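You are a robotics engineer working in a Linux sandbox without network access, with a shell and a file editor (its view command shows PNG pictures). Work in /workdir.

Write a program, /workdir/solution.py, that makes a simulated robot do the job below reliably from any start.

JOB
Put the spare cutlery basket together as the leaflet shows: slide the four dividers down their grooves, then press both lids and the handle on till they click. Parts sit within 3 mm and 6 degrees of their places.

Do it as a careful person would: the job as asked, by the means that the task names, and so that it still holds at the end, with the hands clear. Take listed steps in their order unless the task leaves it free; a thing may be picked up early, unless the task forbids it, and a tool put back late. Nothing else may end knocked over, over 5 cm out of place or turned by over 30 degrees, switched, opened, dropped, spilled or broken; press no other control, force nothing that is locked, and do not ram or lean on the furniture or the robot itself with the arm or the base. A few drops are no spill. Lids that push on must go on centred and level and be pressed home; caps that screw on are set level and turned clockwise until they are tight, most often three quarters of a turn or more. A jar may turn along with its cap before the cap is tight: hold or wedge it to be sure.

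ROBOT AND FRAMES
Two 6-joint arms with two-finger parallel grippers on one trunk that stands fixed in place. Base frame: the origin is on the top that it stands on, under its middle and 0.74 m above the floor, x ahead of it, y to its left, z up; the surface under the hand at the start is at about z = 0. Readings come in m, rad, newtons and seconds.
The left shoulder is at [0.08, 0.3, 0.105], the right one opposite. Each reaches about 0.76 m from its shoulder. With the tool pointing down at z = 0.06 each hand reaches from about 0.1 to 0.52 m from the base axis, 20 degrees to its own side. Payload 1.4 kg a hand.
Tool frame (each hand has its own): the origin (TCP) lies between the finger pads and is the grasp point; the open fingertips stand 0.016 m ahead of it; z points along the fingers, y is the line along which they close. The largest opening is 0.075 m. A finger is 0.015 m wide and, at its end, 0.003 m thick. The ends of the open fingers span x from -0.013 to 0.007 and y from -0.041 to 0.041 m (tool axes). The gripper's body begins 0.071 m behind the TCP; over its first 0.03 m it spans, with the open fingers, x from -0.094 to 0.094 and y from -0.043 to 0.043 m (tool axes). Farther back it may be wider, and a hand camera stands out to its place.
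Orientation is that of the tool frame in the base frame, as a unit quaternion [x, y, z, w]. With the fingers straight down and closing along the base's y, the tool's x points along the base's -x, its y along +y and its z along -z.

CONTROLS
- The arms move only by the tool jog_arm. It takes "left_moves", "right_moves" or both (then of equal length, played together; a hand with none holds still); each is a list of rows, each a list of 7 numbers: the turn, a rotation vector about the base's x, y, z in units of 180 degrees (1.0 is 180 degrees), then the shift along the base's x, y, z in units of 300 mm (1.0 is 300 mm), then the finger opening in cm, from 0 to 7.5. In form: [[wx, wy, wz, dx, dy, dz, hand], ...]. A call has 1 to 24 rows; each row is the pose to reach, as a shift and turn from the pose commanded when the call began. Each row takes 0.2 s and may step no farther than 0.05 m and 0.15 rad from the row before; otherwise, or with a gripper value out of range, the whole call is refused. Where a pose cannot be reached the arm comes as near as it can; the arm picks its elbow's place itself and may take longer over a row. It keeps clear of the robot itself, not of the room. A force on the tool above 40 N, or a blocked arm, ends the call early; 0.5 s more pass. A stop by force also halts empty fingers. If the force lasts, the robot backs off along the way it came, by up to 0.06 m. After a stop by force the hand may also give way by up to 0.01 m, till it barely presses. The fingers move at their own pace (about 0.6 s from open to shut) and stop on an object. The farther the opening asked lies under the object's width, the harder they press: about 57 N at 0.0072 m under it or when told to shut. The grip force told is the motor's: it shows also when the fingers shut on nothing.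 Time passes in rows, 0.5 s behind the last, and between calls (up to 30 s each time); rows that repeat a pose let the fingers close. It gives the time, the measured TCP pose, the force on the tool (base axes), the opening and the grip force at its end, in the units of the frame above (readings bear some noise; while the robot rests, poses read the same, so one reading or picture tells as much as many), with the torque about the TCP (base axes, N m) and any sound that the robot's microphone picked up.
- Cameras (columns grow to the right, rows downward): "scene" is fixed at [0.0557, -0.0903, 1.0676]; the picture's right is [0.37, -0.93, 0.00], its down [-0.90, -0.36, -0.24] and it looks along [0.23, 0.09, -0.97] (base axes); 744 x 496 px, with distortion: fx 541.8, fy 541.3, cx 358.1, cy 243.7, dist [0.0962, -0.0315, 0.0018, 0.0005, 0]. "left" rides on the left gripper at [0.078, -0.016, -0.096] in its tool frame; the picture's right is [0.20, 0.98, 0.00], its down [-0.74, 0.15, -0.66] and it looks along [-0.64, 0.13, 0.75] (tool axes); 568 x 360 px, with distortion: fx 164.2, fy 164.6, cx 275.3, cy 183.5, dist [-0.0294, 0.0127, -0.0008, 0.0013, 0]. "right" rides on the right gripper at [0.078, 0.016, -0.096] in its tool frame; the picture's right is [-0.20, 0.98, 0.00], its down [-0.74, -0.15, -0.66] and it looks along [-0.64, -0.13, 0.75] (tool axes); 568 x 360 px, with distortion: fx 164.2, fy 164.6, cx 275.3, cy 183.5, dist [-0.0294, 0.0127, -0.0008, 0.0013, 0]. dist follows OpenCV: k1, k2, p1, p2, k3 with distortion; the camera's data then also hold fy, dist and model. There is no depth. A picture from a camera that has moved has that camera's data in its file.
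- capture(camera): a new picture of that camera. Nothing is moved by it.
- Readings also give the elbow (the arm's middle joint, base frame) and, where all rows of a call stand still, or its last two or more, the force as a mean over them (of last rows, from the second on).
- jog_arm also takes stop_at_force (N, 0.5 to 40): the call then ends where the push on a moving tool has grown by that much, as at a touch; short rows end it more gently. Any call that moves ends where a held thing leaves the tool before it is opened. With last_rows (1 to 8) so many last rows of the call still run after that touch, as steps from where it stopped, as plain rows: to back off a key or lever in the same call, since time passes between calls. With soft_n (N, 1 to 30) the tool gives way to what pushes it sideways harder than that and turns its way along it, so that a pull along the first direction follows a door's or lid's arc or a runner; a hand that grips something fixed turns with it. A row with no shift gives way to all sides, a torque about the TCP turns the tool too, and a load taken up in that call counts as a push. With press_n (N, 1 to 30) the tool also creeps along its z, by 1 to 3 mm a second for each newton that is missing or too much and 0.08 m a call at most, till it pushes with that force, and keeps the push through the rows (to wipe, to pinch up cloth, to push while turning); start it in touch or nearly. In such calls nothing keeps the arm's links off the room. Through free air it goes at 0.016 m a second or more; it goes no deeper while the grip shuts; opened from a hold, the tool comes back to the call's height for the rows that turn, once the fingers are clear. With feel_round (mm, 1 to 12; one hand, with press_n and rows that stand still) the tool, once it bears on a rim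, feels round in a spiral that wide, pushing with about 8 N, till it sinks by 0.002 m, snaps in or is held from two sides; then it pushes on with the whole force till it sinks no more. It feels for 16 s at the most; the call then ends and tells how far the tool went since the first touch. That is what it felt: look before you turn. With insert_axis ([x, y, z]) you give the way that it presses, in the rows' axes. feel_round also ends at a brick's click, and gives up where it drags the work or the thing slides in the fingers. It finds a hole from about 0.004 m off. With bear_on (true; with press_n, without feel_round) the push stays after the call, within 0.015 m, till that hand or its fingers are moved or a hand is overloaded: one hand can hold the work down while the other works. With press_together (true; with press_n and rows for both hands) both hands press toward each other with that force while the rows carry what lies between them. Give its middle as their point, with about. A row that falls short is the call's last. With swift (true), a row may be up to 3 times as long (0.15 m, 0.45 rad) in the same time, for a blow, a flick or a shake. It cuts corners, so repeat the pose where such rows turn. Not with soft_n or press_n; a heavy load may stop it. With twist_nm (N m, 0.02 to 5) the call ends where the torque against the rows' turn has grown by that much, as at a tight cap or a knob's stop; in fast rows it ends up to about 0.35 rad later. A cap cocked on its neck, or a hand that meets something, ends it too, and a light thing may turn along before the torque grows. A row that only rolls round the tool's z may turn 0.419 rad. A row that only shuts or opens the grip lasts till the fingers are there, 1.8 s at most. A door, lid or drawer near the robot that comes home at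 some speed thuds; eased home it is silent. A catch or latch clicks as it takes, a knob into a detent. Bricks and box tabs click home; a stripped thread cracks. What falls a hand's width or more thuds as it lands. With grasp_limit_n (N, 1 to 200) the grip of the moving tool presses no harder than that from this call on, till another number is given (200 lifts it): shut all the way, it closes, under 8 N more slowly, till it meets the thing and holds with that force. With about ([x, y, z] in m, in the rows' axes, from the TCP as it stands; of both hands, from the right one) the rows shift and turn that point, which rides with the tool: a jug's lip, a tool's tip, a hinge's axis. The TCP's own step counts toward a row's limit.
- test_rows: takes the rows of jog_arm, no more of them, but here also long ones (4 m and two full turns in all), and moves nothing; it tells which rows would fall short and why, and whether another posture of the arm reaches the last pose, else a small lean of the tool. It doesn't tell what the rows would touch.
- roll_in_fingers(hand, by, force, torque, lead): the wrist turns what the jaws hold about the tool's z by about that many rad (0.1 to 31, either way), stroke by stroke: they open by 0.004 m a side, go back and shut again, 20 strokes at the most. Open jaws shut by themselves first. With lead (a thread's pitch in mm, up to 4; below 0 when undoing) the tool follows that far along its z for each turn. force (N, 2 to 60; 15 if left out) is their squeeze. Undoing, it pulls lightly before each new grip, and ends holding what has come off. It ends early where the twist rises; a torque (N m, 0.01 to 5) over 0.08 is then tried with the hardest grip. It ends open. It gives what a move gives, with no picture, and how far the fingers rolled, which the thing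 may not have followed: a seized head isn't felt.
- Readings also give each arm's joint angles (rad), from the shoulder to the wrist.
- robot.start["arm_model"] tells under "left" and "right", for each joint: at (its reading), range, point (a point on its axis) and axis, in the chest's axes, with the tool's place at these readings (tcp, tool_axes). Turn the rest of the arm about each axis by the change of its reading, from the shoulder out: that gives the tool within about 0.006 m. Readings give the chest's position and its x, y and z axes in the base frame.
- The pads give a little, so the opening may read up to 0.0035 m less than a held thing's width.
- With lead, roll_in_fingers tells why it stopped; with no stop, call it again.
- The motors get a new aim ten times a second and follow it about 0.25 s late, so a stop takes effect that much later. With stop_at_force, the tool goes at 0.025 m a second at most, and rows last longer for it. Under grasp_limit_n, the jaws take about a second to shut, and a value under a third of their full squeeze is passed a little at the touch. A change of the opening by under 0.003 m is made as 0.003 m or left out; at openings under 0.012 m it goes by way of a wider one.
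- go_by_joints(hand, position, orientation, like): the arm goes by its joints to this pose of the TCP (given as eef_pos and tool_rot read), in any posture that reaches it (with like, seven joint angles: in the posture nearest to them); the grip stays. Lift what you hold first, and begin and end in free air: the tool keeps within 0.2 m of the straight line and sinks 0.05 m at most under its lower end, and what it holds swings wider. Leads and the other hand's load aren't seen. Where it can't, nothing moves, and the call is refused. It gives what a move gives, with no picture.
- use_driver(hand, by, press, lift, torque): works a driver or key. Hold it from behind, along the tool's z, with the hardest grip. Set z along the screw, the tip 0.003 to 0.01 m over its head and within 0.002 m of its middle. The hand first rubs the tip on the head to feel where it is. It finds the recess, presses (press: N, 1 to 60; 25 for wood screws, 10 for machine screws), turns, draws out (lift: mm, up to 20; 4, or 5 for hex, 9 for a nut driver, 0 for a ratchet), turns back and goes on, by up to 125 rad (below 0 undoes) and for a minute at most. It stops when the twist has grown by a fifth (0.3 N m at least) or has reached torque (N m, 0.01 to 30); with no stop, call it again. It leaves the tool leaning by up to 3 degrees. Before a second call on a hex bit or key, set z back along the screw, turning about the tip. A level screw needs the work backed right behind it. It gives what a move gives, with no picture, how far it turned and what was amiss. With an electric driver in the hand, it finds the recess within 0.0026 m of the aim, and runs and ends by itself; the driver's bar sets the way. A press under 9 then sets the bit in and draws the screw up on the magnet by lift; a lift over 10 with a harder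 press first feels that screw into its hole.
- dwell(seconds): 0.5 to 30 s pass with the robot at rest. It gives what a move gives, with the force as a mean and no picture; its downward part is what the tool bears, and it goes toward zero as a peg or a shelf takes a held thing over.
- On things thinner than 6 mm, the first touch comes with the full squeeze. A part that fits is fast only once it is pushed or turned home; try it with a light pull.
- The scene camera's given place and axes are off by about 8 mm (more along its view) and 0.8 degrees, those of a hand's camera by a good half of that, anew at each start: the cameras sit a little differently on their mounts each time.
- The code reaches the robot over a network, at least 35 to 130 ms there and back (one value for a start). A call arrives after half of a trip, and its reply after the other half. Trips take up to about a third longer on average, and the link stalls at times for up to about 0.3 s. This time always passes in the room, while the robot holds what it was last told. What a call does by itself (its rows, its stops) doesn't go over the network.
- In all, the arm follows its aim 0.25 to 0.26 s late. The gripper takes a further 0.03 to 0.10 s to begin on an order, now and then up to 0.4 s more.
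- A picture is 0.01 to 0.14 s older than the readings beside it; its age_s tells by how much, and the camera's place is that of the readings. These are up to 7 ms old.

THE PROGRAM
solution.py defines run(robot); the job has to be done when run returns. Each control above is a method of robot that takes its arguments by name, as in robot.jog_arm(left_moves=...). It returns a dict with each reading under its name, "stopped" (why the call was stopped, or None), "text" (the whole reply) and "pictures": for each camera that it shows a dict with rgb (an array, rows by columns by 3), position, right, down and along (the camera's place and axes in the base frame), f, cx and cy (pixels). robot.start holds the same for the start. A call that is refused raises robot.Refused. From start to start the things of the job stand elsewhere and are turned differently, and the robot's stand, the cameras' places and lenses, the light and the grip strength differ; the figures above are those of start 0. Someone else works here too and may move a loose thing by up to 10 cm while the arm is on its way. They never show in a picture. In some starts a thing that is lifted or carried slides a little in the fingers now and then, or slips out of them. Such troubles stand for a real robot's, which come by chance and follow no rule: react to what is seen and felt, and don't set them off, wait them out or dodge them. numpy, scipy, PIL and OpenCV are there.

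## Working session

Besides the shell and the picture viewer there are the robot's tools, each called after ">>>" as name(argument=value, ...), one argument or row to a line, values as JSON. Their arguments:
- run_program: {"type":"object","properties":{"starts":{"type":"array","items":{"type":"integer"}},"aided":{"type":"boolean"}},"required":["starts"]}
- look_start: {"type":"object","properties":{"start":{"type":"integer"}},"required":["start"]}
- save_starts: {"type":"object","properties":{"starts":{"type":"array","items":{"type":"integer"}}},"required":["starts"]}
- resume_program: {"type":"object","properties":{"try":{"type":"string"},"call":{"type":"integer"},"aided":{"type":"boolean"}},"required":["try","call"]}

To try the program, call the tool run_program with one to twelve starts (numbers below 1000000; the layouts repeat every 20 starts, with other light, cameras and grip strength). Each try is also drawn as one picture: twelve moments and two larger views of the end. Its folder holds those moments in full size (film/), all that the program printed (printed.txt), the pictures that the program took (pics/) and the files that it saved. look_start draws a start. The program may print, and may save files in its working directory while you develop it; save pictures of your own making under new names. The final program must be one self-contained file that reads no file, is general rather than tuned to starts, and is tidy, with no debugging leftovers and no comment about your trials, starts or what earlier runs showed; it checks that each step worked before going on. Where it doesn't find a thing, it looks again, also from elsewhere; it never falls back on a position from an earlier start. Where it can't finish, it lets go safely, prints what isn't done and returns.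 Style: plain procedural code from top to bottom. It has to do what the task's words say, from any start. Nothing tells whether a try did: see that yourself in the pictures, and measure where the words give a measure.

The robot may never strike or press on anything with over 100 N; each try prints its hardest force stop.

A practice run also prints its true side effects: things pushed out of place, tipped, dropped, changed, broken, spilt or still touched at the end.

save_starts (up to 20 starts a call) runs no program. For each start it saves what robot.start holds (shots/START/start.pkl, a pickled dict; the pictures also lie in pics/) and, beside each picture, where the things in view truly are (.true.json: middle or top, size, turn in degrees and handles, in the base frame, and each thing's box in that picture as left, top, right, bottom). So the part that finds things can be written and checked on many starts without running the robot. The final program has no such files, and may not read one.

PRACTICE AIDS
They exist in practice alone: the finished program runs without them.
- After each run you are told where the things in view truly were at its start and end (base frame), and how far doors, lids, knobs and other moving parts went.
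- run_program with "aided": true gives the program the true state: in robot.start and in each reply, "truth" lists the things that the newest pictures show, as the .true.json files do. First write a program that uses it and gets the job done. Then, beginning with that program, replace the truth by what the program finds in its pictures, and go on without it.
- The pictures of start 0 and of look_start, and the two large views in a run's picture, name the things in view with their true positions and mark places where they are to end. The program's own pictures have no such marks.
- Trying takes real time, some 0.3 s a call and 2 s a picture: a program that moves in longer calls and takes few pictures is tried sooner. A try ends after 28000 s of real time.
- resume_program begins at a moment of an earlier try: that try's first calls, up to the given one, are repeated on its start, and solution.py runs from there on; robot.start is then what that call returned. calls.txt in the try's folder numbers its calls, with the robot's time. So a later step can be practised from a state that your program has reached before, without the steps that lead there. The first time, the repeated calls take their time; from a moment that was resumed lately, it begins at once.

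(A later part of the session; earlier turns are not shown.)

```bash
cd /workdir && cat src/e_job.py
```

```text
# ---------------------------------------------------------------- taking hold of the parts

def pinches(places, yaws, leans, width, opening, tips=True):
    """Holds with the TCP, or else the very fingertips, at these places on a part; the part is that wide there."""
    return [dict(pose=tool_at(*place, yaw, lean) @ at(3 * tips, 0, -14 * tips), lean=lean, width=width, opening=opening,
                 tips=tips, points=hand_points(opening)) for place in places for yaw in yaws for lean in leans]


STEEP, SLANT, ALL_ROUND = range(10, 41, 3), range(46, 56, 3), range(-180, 180, 10)
# For each kind of part: the hand that fits it and how hard that squeezes; the holds for fitting it, and spare ones for
# shifting it; the ways in which it rests on the board; its poses on the seat while it is lined up and while it
# enters; how low and how near its feet then have to be.
DIVIDER = dict(
    hand="left", squeeze=25, lean=25,
    holds=pinches([(0, 0, 69)], [-90], STEEP, 49, 66, False) + pinches([(0, 0, 60)], [-90], SLANT, 49, 66),
    spares=pinches([(0, 0, z) for z in (15, 39, 63)], (-90, 90), ALL_ROUND, 49, 66)
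    + pinches([(x, 0, z) for x in (-12, 0, 12) for z in (14, 39, 64)], (0, 180), ALL_ROUND, 4, 18),
    rests=[at(0, 39, 2, roll=90), at(0, -39, 2, roll=-90), at()],
    above=at(z=96), entry=[[at(z=89.5)], [at(z=84), at(z=79), at(z=73), at(z=64)]],
    feet=[(-24, 0, 0), (24, 0, 0)], entered=70, play=4)
LID = dict(
    hand="right", squeeze=200, lean=15,
    holds=pinches([(0, 0, 30.5)], [90], STEEP, 5, 30, False),
    spares=pinches([(0, 0, 15)], (-90, 90), ALL_ROUND, 5, 30)
    + pinches([(0, y, 7) for y in (-70, 0, 70)], (-90, 90), ALL_ROUND, 54, 70),
    rests=[at()],
    above=at(y=2.5, z=20, roll=2),
    entry=[[at(y=2.5, z=13, roll=2)],
           [at(y=2.5, z=9.5, roll=2), at(y=2.5, z=6, roll=2), at(y=-2.5, z=6, roll=2), at(y=-0.3, z=6, roll=2)],
           [at(y=-0.5, z=3, roll=1), at(y=-1), at(-2, -2, yaw=1), at(2, -2, yaw=-1)]],
    feet=[(0, -97, 0), (0, 97, 0)], entered=4.6, play=4)
HANDLE = dict(
    hand="left", squeeze=200, lean=28,
    holds=pinches([(0, 40, 93)], [-90], STEEP, 18, 45, False),
    spares=pinches([(0, 0, 89)], (-90, 90), ALL_ROUND, 18, 45),
    rests=[at()],
    above=at(z=34), entry=[[at(z=26.5)], [at(z=21), at(z=17), at(z=12), at(z=6)]],
    feet=[(0, -113, 0), (0, 113, 0)], entered=15, play=9)
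KINDS = {**dict.fromkeys(DIVIDERS, DIVIDER), **dict.fromkeys(LIDS, LID), "handle": HANDLE}


class Setback(Exception):
    """A step didn't come off; the part is looked at and taken anew."""


def backed(hold, tool, way):
    """The tool drawn back from a hold: along its fingers if they hold by their tips, else upwards."""
    return tool @ at(z=-way) if hold["tips"] else raised(tool, way)


def room_for(w, name, hand, hold, T):
    """The joints' room for a hold on the part at T. None if the hand can't get there, or would touch something."""
    tools = [backed(hold, T @ hold["pose"], way) for way in (0, 12, 25)]
    ends = apply(w["est"]["shell"] @ tools[0], [(0, 0, 0), (0, 0, -0.18)]) - w["arms"][hand]["points"][0]
    if tools[0][2, 2] > -0.55 or hold["tips"] and np.linalg.norm(ends[:, :2], axis=1).min() < 0.185:
        return None
    if clearance(w, np.vstack([apply(tool, hold["points"]) for tool in tools]), name, T) < -0.3:
        return None
    room = min(joints_to(w, hand, tool)[1] for tool in tools[::2])
    return min(room, 0.15) if room > (0.02 if hold["tips"] else -0.3) else None


def choose_hold(w, name, T):
    """The hold for fitting a part that lies at T. Gives the hold, if any, and T or its like turned half round."""
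    kind, tried = KINDS[name], [(-1, None, T)]
    hand, entered = kind["hand"], raised(SEATS[name], min(kind["entered"], 64))
    for lying in (T, T @ at(yaw=180)):
        for hold in kind["holds"]:
            here = room_for(w, name, hand, hold, lying)
            there = None if here is None else room_for(w, name, hand, hold, entered)
            if there is not None and there > 0:
                facing = -SIDE[hand] * (lying @ hold["pose"])[1, 2]
                merit = there + 0.4 * (here - hold["tips"]) + 0.1 * facing - 0.003 * abs(hold["lean"] - kind["lean"])
                tried.append((merit, hold, lying))
    return max(tried, key=lambda t: t[0])[1:]


def free_places(w, name):
    """Poses on the board where the part has room and the fitting hand can take it."""
    side, points = SIDE[KINDS[name]["hand"]], scatter(SHAPES[name])[0]
    for rest in KINDS[name]["rests"]:
        for x, y in ((102, 240), (-30, 240), (140, 30), (-30, 330), (50, 270), (140, -60)):
            for yaw in (0, 180, 30, -150, -30, 150, 60, -120, -60, 120, 90, -90):
                T = at(x, side * y, 0, yaw) @ rest
                lying = apply(T, points)
                on_board = np.all(np.abs(lying[:, :2] / MM - [70, 0]) < [155, 425])
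                if on_board and clearance(w, lying + [0, 0, 7 * MM], name) > 6 and choose_hold(w, name, T)[0]:
                    yield T


def spot(w, name, hand, *doubts, least=-1):
    """Looks at a part; if it fits poorly, but better than `least`, it is sought with each of these doubts.
    True if it is plainly seen."""
    view = snap(w, hand)
    fits = match(w, view)
    quality = fits[name][0] * (fits[name][1] > 150) if fits else 0
    for unsure, cov in doubts:
        if least < quality < SURE:
            quality = refit(w, view, name, quality, unsure, cov)
    if quality < GOOD + 0.05: print("UNSEEN", name, quality) #DEV
    return quality > GOOD + 0.05


def lose(w, name, reason):
    """The part's pose is no longer known."""
    if w["parent"][name] != "shell":
        hand_over(w, name, "shell", 0)
    w["lost"].add(name)
    raise Setback(reason)


def locate(w, name):
    """Looks for a lost part from two sides: round its last place first, then all along the board. True if found."""
    last = np.clip(millimetres(where(w, name))[:2], (0, -330), (140, 330))
    for x, y in [last] + sorted(((70, y) for y in range(-330, 331, 110)), key=lambda place: abs(place[1] - last[1])):
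        hand = KINDS[name]["hand"] if abs(y) < 130 else "left" if y > 0 else "right"
        park(w, OTHER[hand])
        views = []
        for yaw in (100, 35):
            travel(w, hand, at(x, y, 0, -SIDE[hand] * yaw) @ tool_at(-55, 0, 205, 0, 0), 75, margin=70)
            view = snap(w, hand)
            if match(w, view) or find_kit(w, view):
                view["camera"] = where(w, hand) @ w["arms"][hand]["mount"]
                view["like"] = likeness(view, in_camera(w, view, w["est"])[0], SHAPES[name][0]["stuff"])
                views.append(view)
        if views and views[-1] is view and search(w, views, name, np.array([x, y]) * MM):
            print("FOUND", name, truth_of(w, name)) #DEV
            return True
        print("NOT FOUND", name) #DEV
    return False


def holder(w, name):
    """The hand that holds the part, if it still does."""
    hand = w["parent"][name]
    if abs(1000 * w["reading"][hand + "_finger_gap"] - w["hold"]["width"]) > 3:
        lose(w, name, "it slipped out of the fingers")
    return hand


def check(w, name, watched=False):
    """Looks at a part in the fingers, and finds it again if it has slid; the other hand may look too."""
    hand, before = holder(w, name), w["est"][name]
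    seen = spot(w, name, hand, (name, spread(1.5, 2)), (name, spread(6, 9)))
    if np.linalg.norm(offset(before, w["est"][name])[:3]) > 4 * MM:
        print(f"{name}: it has shifted in the fingers")
    return watched and spot(w, name, OTHER[hand], (hand, np.eye(6) * (0.6 * DEG) ** 2)) or seen


def fetch(w, name, hand, hold):
    """Closes in on a part, looking on the way, and grips it."""
    print(' ', name, 'hold', hand, fmt(six_of(hold["pose"])), hold["lean"], hold["width"]) #DEV
    park(w, OTHER[hand])
    if not travel(w, hand, backed(hold, where(w, name) @ hold["pose"], 50), hold["opening"]):
        raise Setback("the hand couldn't get to it")
    for way in (22, 0, 0):
        if not spot(w, name, hand, (name, spread((3, 3, 0.5), 3)), least=0.55):
            go(w, hand, backed(hold, where(w, hand), 22))
            lose(w, name, "it isn't where it was")
        aim(w, hand, backed(hold, where(w, name) @ hold["pose"], way))
    if abs(grip(w, hand, 0, grasp_limit_n=KINDS[name]["squeeze"]) - hold["width"]) > 3:
        grip(w, hand, hold["opening"])
        go(w, hand, backed(hold, where(w, hand), 30))
        lose(w, name, "the fingers missed it")
    hand_over(w, name, hand, spread((1, 0.7, 0.5), 1))
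    # The pads square the part up and centre it.
    tool, across = where(w, hand, name), hold["pose"][:3, 1]
    tool[:3, :3] = turn(np.cross(tool[:3, 1], across)) @ tool[:3, :3]
    tool[:3, 3] -= across * ((tool[:3, 3] - hold["pose"][:3, 3]) @ across)
    w["est"][name], w["hold"] = inv(tool), hold
    check(w, name)


def steer(w, name, goal):
    """Brings the held part to a pose. False if it has caught on something on the way down."""
    hand = holder(w, name)
    aim(w, hand, goal @ where(w, hand, name))
    return millimetres(where(w, name))[2] < millimetres(goal)[2] + 6.3


def carry(w, name, goal):
    """Lifts the held part clear of everything and brings it over a goal."""
    def high(tool):
        return overhead(w, tool, apply(w["est"][name], CORNERS[name]), 9)

    hand = holder(w, name)
    go(w, hand, raised(where(w, hand), 32), step=12)
    check(w, name)
    start, end = high(where(w, hand)), high(goal @ where(w, hand, name))
    middle = high(halfway(w, hand, start, end))
    go(w, hand, start, high(halfway(w, hand, start, middle)), middle)
    check(w, name)
    end = high(goal @ where(w, hand, name))
    go(w, hand, high(halfway(w, hand, middle, end)), end)
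    check(w, name)


def let_go(w, name):
    hand, hold = w["parent"][name], w["hold"]
    hand_over(w, name, "shell", spread(0.5, 0.5))
    grip(w, hand, hold["width"] + 11 if name in DIVIDERS else hold["opening"])
    go(w, hand, backed(hold, where(w, hand), 30))


def set_down(w, name, goal):
    """Puts the held part on the board."""
    carry(w, name, goal)
    for z in (30, 8, 4):
        steer(w, name, raised(goal, z))
        check(w, name)
    steer(w, name, goal)
    let_go(w, name)


def shift(w, name):
    """Takes a part that lies awkwardly by whatever can be reached, and lays it where it can be taken for fitting."""
    holds = [(room, hand, hold) for hand in HANDS for hold in KINDS[name]["spares"]
             if (room := room_for(w, name, hand, hold, where(w, name))) is not None]
    print('  spares', len(holds)) #DEV
    for goal in free_places(w, name) if holds else []:
        both = [(min(here, there) - 0.1 * (where(w, name) @ hold["pose"])[2, 2], hand, hold)
                for here, hand, hold in holds if (there := room_for(w, name, hand, hold, goal)) is not None]
        if both:
            print('SHIFT', name, fmt(six_of(goal)), len(both)) #DEV
            fetch(w, name, *max(both, key=lambda t: t[0])[1:])
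            return set_down(w, name, goal)
    lose(w, name, "it lies where it can't be taken")


def put_away(w, name):
    """Gets a part that couldn't be fitted out of the fingers, onto the board."""
    hand = holder(w, name)
    for goal in free_places(w, name):
        if room_for(w, name, hand, w["hold"], goal) is not None:
            return set_down(w, name, goal)
    set_down(w, name, at(140, 0))


# ---------------------------------------------------------------- the job

def survey(w):
    """Raises both hands and looks for the kit, from further places if need be."""
    for hand in HANDS:
        x, y, _ = millimetres(w["arms"][hand]["command"])
        drive(w, hand, [tool_at(x, y, 145, 0, 8), tool_at(x, y, 200, 0, 25)])
    for x, y, z, yaw in ((300, 200, 230, 55), (260, 130, 250, 35), (330, 260, 230, 75)):
        for hand in HANDS:
            drive(w, hand, [tool_at(x, SIDE[hand] * y, z, -SIDE[hand] * yaw, 30)])
        for hand in HANDS:
            if find_kit(w, snap(w, hand)):
                look(w, OTHER[hand])
                return True
    return False


def feet(name, T):
    return apply(T, np.array(KINDS[name]["feet"]) * MM) / MM


def is_within(w, name, height, play):
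    """Whether the part stands upright with its feet that near (mm) to their seat."""
    T = inv(SEATS[name]) @ where(w, name)
    off = min((feet(name, T @ at(yaw=yaw)) - KINDS[name]["feet"] for yaw in (0, 180)), key=np.linalg.norm)
    return T[2, 2] > 0.97 and off[:, 2].max() < height and np.abs(off[:, :2]).max() < play


def has_entered(w, name, margin=0):
    return is_within(w, name, KINDS[name]["entered"] - margin, KINDS[name]["play"])


def line_up(w, name, goal):
    """Looks and corrects until the held part's feet are where the goal has them. False if it isn't seen."""
    for _ in range(9):
        if not check(w, name, name == "handle"):
            return False
        if np.abs((feet(name, where(w, name)) - feet(name, goal)) * [1, 0.7, 0.4]).max() < 0.7:
            break
        steer(w, name, goal)
    return True


def lower_in(w, name, seat):
    """Lines the held part up over a seat and lowers it in. True if it is seen to have entered."""
    kind = KINDS[name]
    steer(w, name, seat @ kind["above"])
    check(w, name, name == "handle")
    for stage in kind["entry"][:-1]:
        if all(steer(w, name, seat @ T) for T in stage) and not line_up(w, name, seat @ stage[-1]):
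            return False
    for T in kind["entry"][-1]:
        if not steer(w, name, seat @ T) or has_entered(w, name, 1):
            break
    return check(w, name, name == "handle") and has_entered(w, name)


def enter(w, name):
    """Gets the held part into its seat; where it catches on the rim, it is lifted and tried a little aside."""
    if name == "handle":
        travel(w, "right", tool_at(-55, -125, 140, 48, 35), 0)
    for x, y in ((0, 0), (0, 0), (0.8, 0), (-0.8, 0), (0, 1), (0, -1)):
        if lower_in(w, name, SEATS[name] @ at(x, y)):
            return
        print("CAUGHT", name, (feet(name, where(w, name)) - feet(name, SEATS[name])).round(1).tolist()) #DEV
        print(f"{name}: it isn't seen to have gone in, so it is lifted again")
        hand = holder(w, name)
        go(w, hand, raised(where(w, hand), max(0, 98 - millimetres(where(w, name))[2])), step=8)
    put_away(w, name)
    lose(w, name, "it wouldn't go in")


def slide_home(w, name):
    """Slides a held divider down its grooves as far as the fingers can follow, and lets it run on."""
    hand = holder(w, name)
    for z in (54, 40):
        goal = raised(SEATS[name], z)
        if clearance(w, apply(goal @ where(w, hand, name), w["hold"]["points"])) > 2:
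            steer(w, name, goal)
    let_go(w, name)
    assume(w, name, SEATS[name], spread((0.5, 0.5, 2), 0.5))


def push_home(w, name):
    """Pushes a divider that sticks in its grooves down with the shut fingers."""
    hand, tool = KINDS[name]["hand"], tool_at(0, 0, 78, -90, 12) @ at(z=-16)
    park(w, OTHER[hand])
    travel(w, hand, raised(SEATS[name], millimetres(where(w, name))[2] + 20) @ tool, 0)
    for z in (10, 2):
        look(w, hand)
        aim(w, hand, raised(SEATS[name], millimetres(where(w, name))[2] + z) @ tool)
    aim(w, hand, SEATS[name] @ tool, 3, stop_at_force=15)
    go(w, hand, raised(where(w, hand), 45), opening=30)
    assume(w, name, SEATS[name], spread((0.5, 0.5, 2), 0.5))


def press_home(w, name, snaps):
    """Presses a held lid or the handle on, harder and harder until it clicks."""
    hand, seat = holder(w, name), SEATS[name]
    goal = seat @ where(w, hand, name)
    for force in (6, 11, 16, 21, 26, 30, 34, 38):
        aim(w, hand, goal, force, seat[:3, 3])
        if w["snaps"] > snaps:
            break
    aim(w, hand, goal, 1)
    doubt(w, hand, np.eye(6) * (0.3 * DEG) ** 2)
    check(w, name)
    print(' ', name, 'snaps', w["snaps"] - snaps, force) #DEV
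    let_go(w, name)


def bring_home(w, name, snaps):
    """One attempt at a part, from wherever it is."""
    hand = KINDS[name]["hand"]
    if name in DIVIDERS and has_entered(w, name):
        push_home(w, name)
    else:
        hold, lying = choose_hold(w, name, where(w, name))
        if hold is None:
            return shift(w, name)
        if not np.allclose(lying, where(w, name)):
            assume(w, name, lying, spread(2, 1))
        inside = has_entered(w, name)
        fetch(w, name, hand, hold)
        if not inside:
            carry(w, name, SEATS[name])
            enter(w, name)
        if name in DIVIDERS:
            slide_home(w, name)
        else:
            press_home(w, name, snaps)
    if not spot(w, name, hand, (name, spread((0.5, 0.5, 15 if name in DIVIDERS else 2), 0.5))):
        lose(w, name, "it isn't seen on its seat")
    print(' ', name, 'home', fmt(six_of(where(w, name))), truth_of(w, name)) #DEV


def fit(w, name):
    """Puts one part in its place, starting anew after a setback. True once it is seen there and has clicked."""
    snaps = w["snaps"]
    for _ in range(8):
        try:
            if name not in w["lost"]:
                bring_home(w, name, snaps)
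            elif not locate(w, name):
                print(f"{name}: it is nowhere to be seen")
                return False
        except Setback as setback:
            print(f"{name}: {setback}")
        if name in resting(w) and is_within(w, name, 2.5, 2.5) and (name in DIVIDERS or w["snaps"] > snaps):
            doubt(w, "board", spread((0.4, 0.4, 0), (0, 0, 0.1)))
            return True
    return False


def run(robot):
    w = new_world(robot)
    if not survey(w):
        print("The kit wasn't found; nothing is done.")
        return
    for name in PARTS:
        if not fit(w, name):
            print("Not done:", ", ".join(PARTS[PARTS.index(name):]))
            break
    for hand in HANDS[::-1]:
        park(w, hand)
```

```bash
cd /workdir && cat src/a_shapes.py src/d_move.py
```

```text
import cv2
import numpy as np
from scipy.spatial.transform import Rotation

np.seterr(divide="ignore", invalid="ignore")
RANDOM = np.random.default_rng(0)
MM, DEG = 0.001, np.pi / 180
HANDS = ("left", "right")


# ---------------------------------------------------------------- poses

def pose(p=(0, 0, 0), rot=None):
    T = np.eye(4)
    T[:3, 3] = p
    if rot is not None:
        T[:3, :3] = rot
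    return T


def turn(w):
    return Rotation.from_rotvec(w).as_matrix()


def rotvec(R):
    return Rotation.from_matrix(R).as_rotvec()


def at(x=0, y=0, z=0, yaw=0, pitch=0, roll=0):
    """A pose from millimetres and degrees about z, y and x."""
    return pose(np.array([x, y, z]) * MM, Rotation.from_euler("ZYX", [yaw, pitch, roll], degrees=True).as_matrix())


def inv(T):
    return pose(-T[:3, :3].T @ T[:3, 3], T[:3, :3].T)


def nudge(T, d):
    """T shifted by d[:3] and turned by d[3:], both in its own axes."""
    return T @ pose(d[:3], turn(d[3:]))


def offset(A, B):
    """The nudge that takes pose A to pose B."""
    D = inv(A) @ B
    return np.r_[D[:3, 3], rotvec(D[:3, :3])]


def apply(T, X):
    return np.asarray(X, float) @ T[:3, :3].T + T[:3, 3]


def adjoint(T):
    R = T[:3, :3]
    return np.block([[R, np.cross(T[:3, 3], R.T).T], [np.zeros((3, 3)), R]])


def spread(shift, angle):
    """The covariance of a nudge, from deviations in millimetres and degrees."""
    return np.diag(np.r_[np.broadcast_to(shift, 3) * MM, np.broadcast_to(angle, 3) * DEG] ** 2)


# ---------------------------------------------------------------- the shapes of the kit (mm)

GREY, TEAL, BLACK, WOOD, WHITE, SLATE, GREEN, FLOOR, SHADE, INNER, SHADOW = range(1, 12)
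COLOURS = np.float32([(190, 175, 160), (130, 121, 115), (22, 36, 28), (28, 20, 10), (200, 165, 115),
                      (215, 203, 193), (105, 100, 98), (47, 72, 65), (115, 110, 108), (30, 24, 20), (105, 98, 92),
                      (85, 68, 35)])


def box(stuff, x, y, z, holes=None, cuts=()):
    """A block. holes: (axis, edges, edges) of a lattice through it; cuts: (normal, point) of bevels."""
    lo, hi = np.sort(np.array([x, y, z], float), axis=1).T * MM
    corners = np.array([[(lo, hi)[(n >> k) & 1][k] for k in range(3)] for n in range(8)])
    if holes:
        holes = (holes[0], np.float32(holes[1]) * MM, np.float32(holes[2]) * MM)
    cuts = [(np.array(n) / np.linalg.norm(n), np.array(p) * MM) for n, p in cuts]
    return dict(stuff=stuff, lo=lo, hi=hi, corners=corners, holes=holes, cuts=cuts)


def taper(stuff, z, one, other):
    """A block that goes from one rectangle (x0, x1, y0, y1) at z[0] to another at z[1]."""
    both, cuts = np.array([one, other], float), []
    for k in range(4):
        normal, point = np.zeros(3), np.array([0, 0, z[0]], float)
        normal[k // 2], normal[2], point[k // 2] = 1, (one[k] - other[k]) / (z[1] - z[0]), one[k]
        cuts.append((normal if k % 2 else -normal, point))
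    return box(stuff, (both[:, 0].min(), both[:, 1].max()), (both[:, 2].min(), both[:, 3].max()), z, cuts=cuts)


def lattice(first, last, count, bar):
    """Edges of `count` holes between two limits, parted by bars."""
    lines = np.linspace(first, last, count + 1)
    return np.r_[first, np.ravel(lines[1:-1, None] + [-bar / 2, bar / 2]), last]


def shell_shape():
    rows, columns = lattice(12, 82, 4, 2.1), lattice(-97, 97, 15, 2)
    blocks = [box(INNER, (-2, 2), (-102, 102), (0, 90), (0, columns, lattice(9, 85, 4, 2.1))),
              box(FLOOR, (-53, 53), (-102, 102), (3.8, 4),
                  (2, lattice(-54.1, 54.1, 15, 3.05), lattice(-103.4, 103.4, 29, 3.05))),
              box(SHADE, (-53, 53), (-102, 102), (0, 3.7))]
    for s in (-1, 1):
        blocks += [box(GREY, (s * 56, s * 53), (-105, 105), (0, 90), (0, columns, rows)),
                   box(GREY, (-53, 53), (s * 105, s * 102), (0, 90), (1, lattice(-45, 45, 7, 2), rows)),
                   box(GREY, (-11.5, 11.5), (s * 105, s * 122), (63.6, 90),
                       (2, [-8.35, 8.35], sorted([s * 108.2, s * 118.8])))]
        blocks += [box(TEAL, x, (y + e * 2.5, y + e * 5.6), (4, 82), cuts=[((0, -e * 6, 2.1), (0, y + e * 2.5, 76))])
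                   for x in ((s * 2, s * 7), (s * 48, s * 53)) for y in (-36, 36) for e in (-1, 1)]
    return blocks


def board_shape():
    blocks = []
    for s in (-1, 1):
        blocks.append(box(BLACK, (-64.4, 64.4), (s * 105.5, s * 113.4), (0, 13.8)))
        blocks += [box(BLACK, (e * 56.5, e * 64.4), (s * 75.3, s * 105.5), (0, 13.8)) for e in (-1, 1)]
        blocks += [box(BLACK, (22.4, 77.6), (y + s * 2.3, y + s * 9.4), (0, 21.6)) for y in (200, 255, 310, 365)]
        blocks.append(box(BLACK, (127.1, 162.9), (240 + s * 99.3, 240 + s * 127.5), (0, 15.5)))
    return blocks + [box(WOOD, (-90, 230), (-430, 430), (-22, 0))]


def divider_shape():
    return [box(WHITE, (-24.9, 24.9), (-2, 2), (0, 78), (1, lattice(-18.6, 18.6, 4, 1.55), lattice(8.4, 71.5, 5, 1.6))),
            box(WHITE, (-14.1, 14.1), (-2.05, 2.05), (60.6, 71.5))]


def lid_shape():
    blocks = [box(SLATE, (-27.3, 27.3), (-103.7, 103.7), (7, 11.5),
                  (2, lattice(-22.95, 22.95, 2, 4.15), lattice(-100.5, 100.5, 13, 3.65))),
              box(SLATE, (-3, 3), (-15.3, 15.3), (11.5, 24.5))]
    for y in (-96.7, 96.7):
        plug = np.array([-24.4, 24.4, y - 4.1, y + 4.1])
        blocks += [box(SLATE, plug[:2], plug[2:], (1.6, 7)),
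                   taper(SLATE, (0, 1.6), plug + [1.6, -1.6, 1.6, -1.6], plug)]
    return blocks


def handle_shape():
    blocks = [box(GREEN, (-x, x), (y - half, y + half), z,
                  cuts=[((a, 1.01 * b, 0), (a * (x - 1.9), y + b * half, 0)) for a in (-1, 1) for b in (-1, 1)])
              for y in (-113.5, 113.5) for x, half, z in ((8.1, 5.4, (0, 23)), (9, 6.1, (23, 88.7)))]
    ys = np.linspace(-113.5, 113.5, 11)
    zs = 101.6 - 12.4 * (ys / 113.5) ** 2
    for y0, y1, z0, z1 in zip(ys, ys[1:], zs, zs[1:]):
        up = np.array([0, z0 - z1, y1 - y0]) / np.hypot(z0 - z1, y1 - y0)
        blocks.append(box(GREEN, (-9.1, 9.1), (y0, y1), (min(z0, z1) - 12, max(z0, z1) + 1),
                          cuts=[(s * up + [0.97 * a, 0, 0], (6.7 * a, y0, z0 - 11 * (s < 0)))
                                for s in (1, -1) for a in (0, -1, 1)]))
    return blocks


# A finger from its tip back: z, its edge towards the camera, its far edge and its thickness.
FINGER = np.array([(15, 7.3, -3.9, 2.65), (0, 8.3, -17, 4.4), (-13, 8.4, -25.1, 6.7), (-32, 9.6, -38.9, 13.2),
                   (-50, 8.9, -43.2, 21.5), (-64, 10, -45, 24)])


def hand_shape(opening):
    blocks = [box(BLACK, (-45, 12), (-62, 62), (-200, -62)), box(BLACK, (12, 100), (-30, 30), (-125, -78))]
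    for s in (-1, 1):
        cuts = [(far, near, *sorted([s * opening / 2, s * (opening / 2 + thick)])) for _, near, far, thick in FINGER]
        blocks += [taper(BLACK, FINGER[k:k + 2, 0], cuts[k], cuts[k + 1]) for k in range(len(FINGER) - 1)]
    return blocks


def hand_points(opening):
    """Points all over a hand, for telling what it would touch."""
    z = np.linspace(-64, 15, 33)
    near, far, thick = (np.interp(z, FINGER[::-1, 0], FINGER[::-1, k]) for k in (1, 2, 3))
    fingers = [np.c_[far + a * (near - far), s * (opening / 2 + b * thick), z] * MM
               for a in np.linspace(0, 1, 6) for b in (0, 0.5, 1) for s in (-1, 1)]
    body = [np.stack(np.meshgrid(*np.linspace(lo, hi, 7).T), -1).reshape(-1, 3) * MM
            for lo, hi in (((-50, -53, -130), (50, 53, -66)), ((50, -36, -130), (106, 36, -72)),
                           ((-80, -80, -230), (80, 80, -130)))]
    return np.vstack(fingers + body)


DIVIDERS = ["divider 1", "divider 2", "divider 3", "divider 4"]
LIDS = ["lid 1", "lid 2"]
PARTS = DIVIDERS + LIDS + ["handle"]
SHAPES = {"shell": shell_shape(), "board": board_shape(), "handle": handle_shape(),
          **dict.fromkeys(DIVIDERS, divider_shape()), **dict.fromkeys(LIDS, lid_shape())}
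CORNERS = {name: np.vstack([b["corners"] for b in blocks]) for name, blocks in SHAPES.items()}
LID_SHADOW = [box(SHADOW, (-25.5, 25.5), (-102, 102), (0.7, 0.8))]
# Where the kit's board keeps the parts, seen from the middle of the shell's foot.
STORED = dict(zip(PARTS, [at(50, y) for y in (365, 310, 255, 200)] + [at(35, -280), at(125, -280), at(145, 240)]))
SEATS = dict(zip(PARTS, [at(x, y, 4) for y in (36, -36) for x in (27.5, -27.5)]
                 + [at(-27.5, 0, 83.4), at(27.5, 0, 83.4), at(0, 0, 68)]))

# ---------------------------------------------------------------- moving and looking

OTHER = {"left": "right", "right": "left"}
SIDE = {"left": 1, "right": -1}
STIFFNESS = np.array([80, 80, 80, 10, 10, 10])  # of the joints, N m per rad


def tool_at(x, y, z, yaw, lean):
    """A tool that points down, turned by yaw, with its fingers leaning away from its camera."""
    return at(x, y, z, yaw, 180 - lean)


def raised(T, z):
    return at(z=z) @ T


def millimetres(T):
    return T[:3, 3] / MM


def posture(w, hand, goal):
    """The true joint angles for a tool pose in the shell's frame, from the present or else the usual posture."""
    arm = w["arms"][hand]
    q, room = joints_for(arm, w["est"]["shell"] @ goal, arm["q"] + w["est"][hand])
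    if room < 0:
        q, room = max((q, room), joints_for(arm, w["est"]["shell"] @ goal, arm["zero"]), key=lambda t: t[1])
    return q, room > -1


def joints_to(w, hand, goal):
    """The joint readings at which the tool truly has this pose, and their room to the limits."""
    (q, reached), limits = posture(w, hand, goal), w["arms"][hand]["range"]
    q = q - w["est"][hand]
    return q, np.minimum(q - limits[:, 0], limits[:, 1] - q).min() if reached else -1


def as_read(w, hand, goal):
    """What the robot will read when the tool truly has this pose."""
    arm, placed = w["arms"][hand], w["est"]["shell"] @ goal
    q, reached = posture(w, hand, goal)
    q = nearest_joints(arm, placed, q if reached else arm["q"])
    return forward(arm, q - w["est"][hand])[0] @ inv(forward(arm, q)[0]) @ placed


def halfway(w, hand, one, other):
    """The pose between two others, turned the way round that the wrist allows."""
    spin = rotvec(one[:3, :3].T @ other[:3, :3])
    angle = np.linalg.norm(spin) + 1e-9
    ways = [pose((one[:3, 3] + other[:3, 3]) / 2, one[:3, :3] @ turn(spin * share))
            for share in [0.5] + [0.5 - np.pi / angle] * int(angle > 1.2)]
    middle = (posture(w, hand, one)[0] + posture(w, hand, other)[0]) / 2
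    return min(ways, key=lambda T: np.linalg.norm(posture(w, hand, T)[0] - middle))


def drive(w, hand, goals, opening=None, step=25, **options):
    """Commands the tool in straight lines through poses as the robot reads them. False if it was stopped."""
    arm = w["arms"][hand]
    arm["opening"] = arm["opening"] if opening is None else opening
    path, T, q = [arm["command"]], arm["command"], arm["q"]
    for goal in goals:
        shift, spin = goal[:3, 3] - T[:3, 3], rotvec(goal[:3, :3] @ T[:3, :3].T)
        count = int(max(np.linalg.norm(shift) / (step * MM), np.linalg.norm(spin) / 0.09)) + 1
        for share in np.arange(1, count + 1) / count:
            q = nearest_joints(arm, pose(T[:3, 3] + share * shift, turn(share * spin) @ T[:3, :3]), q)
            last, jump = path[-1], offset(path[-1], forward(arm, q)[0])
            parts = int(max(np.linalg.norm(jump[:3]) / 0.045, np.linalg.norm(jump[3:]) / 0.12)) + 1
            path += [nudge(last, jump * k / parts) for k in range(1, parts + 1)]
        path.append(path[-1])
        T = goal
    path = path[1:] + [path[-1]]
    for first in range(0, len(path), 24):
        T, part = arm["command"], path[first:first + 24]
        rows = [[*rotvec(row[:3, :3] @ T[:3, :3].T) / np.pi, *(row[:3, 3] - T[:3, 3]) / 0.3,
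                 min(arm["opening"], 75) / 10] for row in part]
        try:
            reply = w["reading"] = w["robot"].jog_arm(**{hand + "_moves": rows}, **options)
        except w["robot"].Refused:
            return False
        listen(w, reply)
        arm["q"] = joints_for(arm, read_tool(reply, hand), np.array(reply[hand + "_joint angles"])[JOINTS])[0]
        if reply["stopped"] or "out of reach" in reply["text"]:
            arm["command"], arm["bias"] = read_tool(reply, hand), np.zeros(6)
            return False
        arm["command"] = part[-1]
    return True


def go(w, hand, *goals, **options):
    """A move through free air. False if the hand didn't get there."""
    arm = w["arms"][hand]
    arm["bias"] = np.zeros(6)
    done = drive(w, hand, [as_read(w, hand, goal) for goal in goals], **options)
    tool = read_tool(w["reading"], hand)
    # A hand that stands free far from its aim shows that the robot's command isn't the one sent.
    free = np.linalg.norm(w["reading"][hand + "_contact_force"]) < 4
    if free and np.linalg.norm(offset(tool, arm["command"])[:3]) > 8 * MM:
        arm["command"], done = tool, False
    return done


def aim(w, hand, goal, force=0, point=None, **options):
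    """A short, exact move that makes up for the joints' friction. With a force, the soft joints are
    wound up so that the tool, held up at this pose, presses straight down on the point."""
    arm = w["arms"][hand]
    q = joints_to(w, hand, goal)[0]
    push = goal[:3, :3].T @ [0, 0, -force]
    lever = np.zeros(3) if point is None else apply(inv(goal), point)
    wound = forward(arm, q)[1].T @ np.r_[push, np.cross(lever, push)] / STIFFNESS
    done = drive(w, hand, [forward(arm, q + arm["bias"] + wound)[0]], **{"step": 10, **options})
    if not force:
        arm["bias"] = np.clip(arm["bias"] + 0.7 * (q - arm["q"]), -0.02, 0.02)
    return done


def grip(w, hand, opening, **options):
    drive(w, hand, [w["arms"][hand]["command"]], opening=opening, **options)
    return 1000 * w["reading"][hand + "_finger_gap"]


def clearance(w, points, name=None, T=None):
    """How far (up to 10 mm) these points keep from the table, the leaflet behind the board and the things at rest,
    with the named part at T or else gone."""
    least = min(10 * MM, points[:, 2].min() + 22 * MM, 245 * MM - (points @ [1, 0, -0.3]).max())
    for other, place in [(n, where(w, n)) for n in resting(w) if n != name] + [(name, T)] * int(T is not None):
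        lo, hi = np.array([(b["lo"], b["hi"]) for b in SHAPES[other]]).swapaxes(0, 1)
        X = apply(inv(place), points)
        X = X[np.maximum(lo.min(0) - X, X - hi.max(0)).max(1) < least, None]
        least = np.maximum(lo - X, X - hi).max(2).min(initial=least)
    return least / MM


def overhead(w, tool, points, margin):
    """The tool's pose, raised if need be so that the points on it are higher than everything at rest."""
    top = max(apply(where(w, name), CORNERS[name])[:, 2].max() for name in resting(w))
    return raised(tool, max(0, (top - apply(tool, points)[:, 2].min()) / MM + margin))


def travel(w, hand, goal, opening, margin=17):
    """Moves the empty hand up to a height that clears the kit, across and down. False if it can't get there."""
    start, end = (overhead(w, T, hand_points(75), margin) for T in (where(w, hand), goal))
    go(w, hand, start)
    if not go(w, hand, halfway(w, hand, start, end), end, opening=opening):
        go(w, hand, end)
    miss = offset(where(w, hand), end)
    arrived = np.linalg.norm(miss[:3]) < 25 * MM and np.linalg.norm(miss[3:]) < 30 * DEG
    if arrived and end[2, 3] > goal[2, 3] and not go(w, hand, goal):
        go(w, hand, goal)
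    return arrived


def park(w, hand):
    goal = tool_at(0, SIDE[hand] * 310, 180, -SIDE[hand] * 60, 30)
    if np.linalg.norm(millimetres(where(w, hand)) - millimetres(goal)) > 40:
        travel(w, hand, goal, 75)


def look(w, hand):
    return match(w, snap(w, hand))
```

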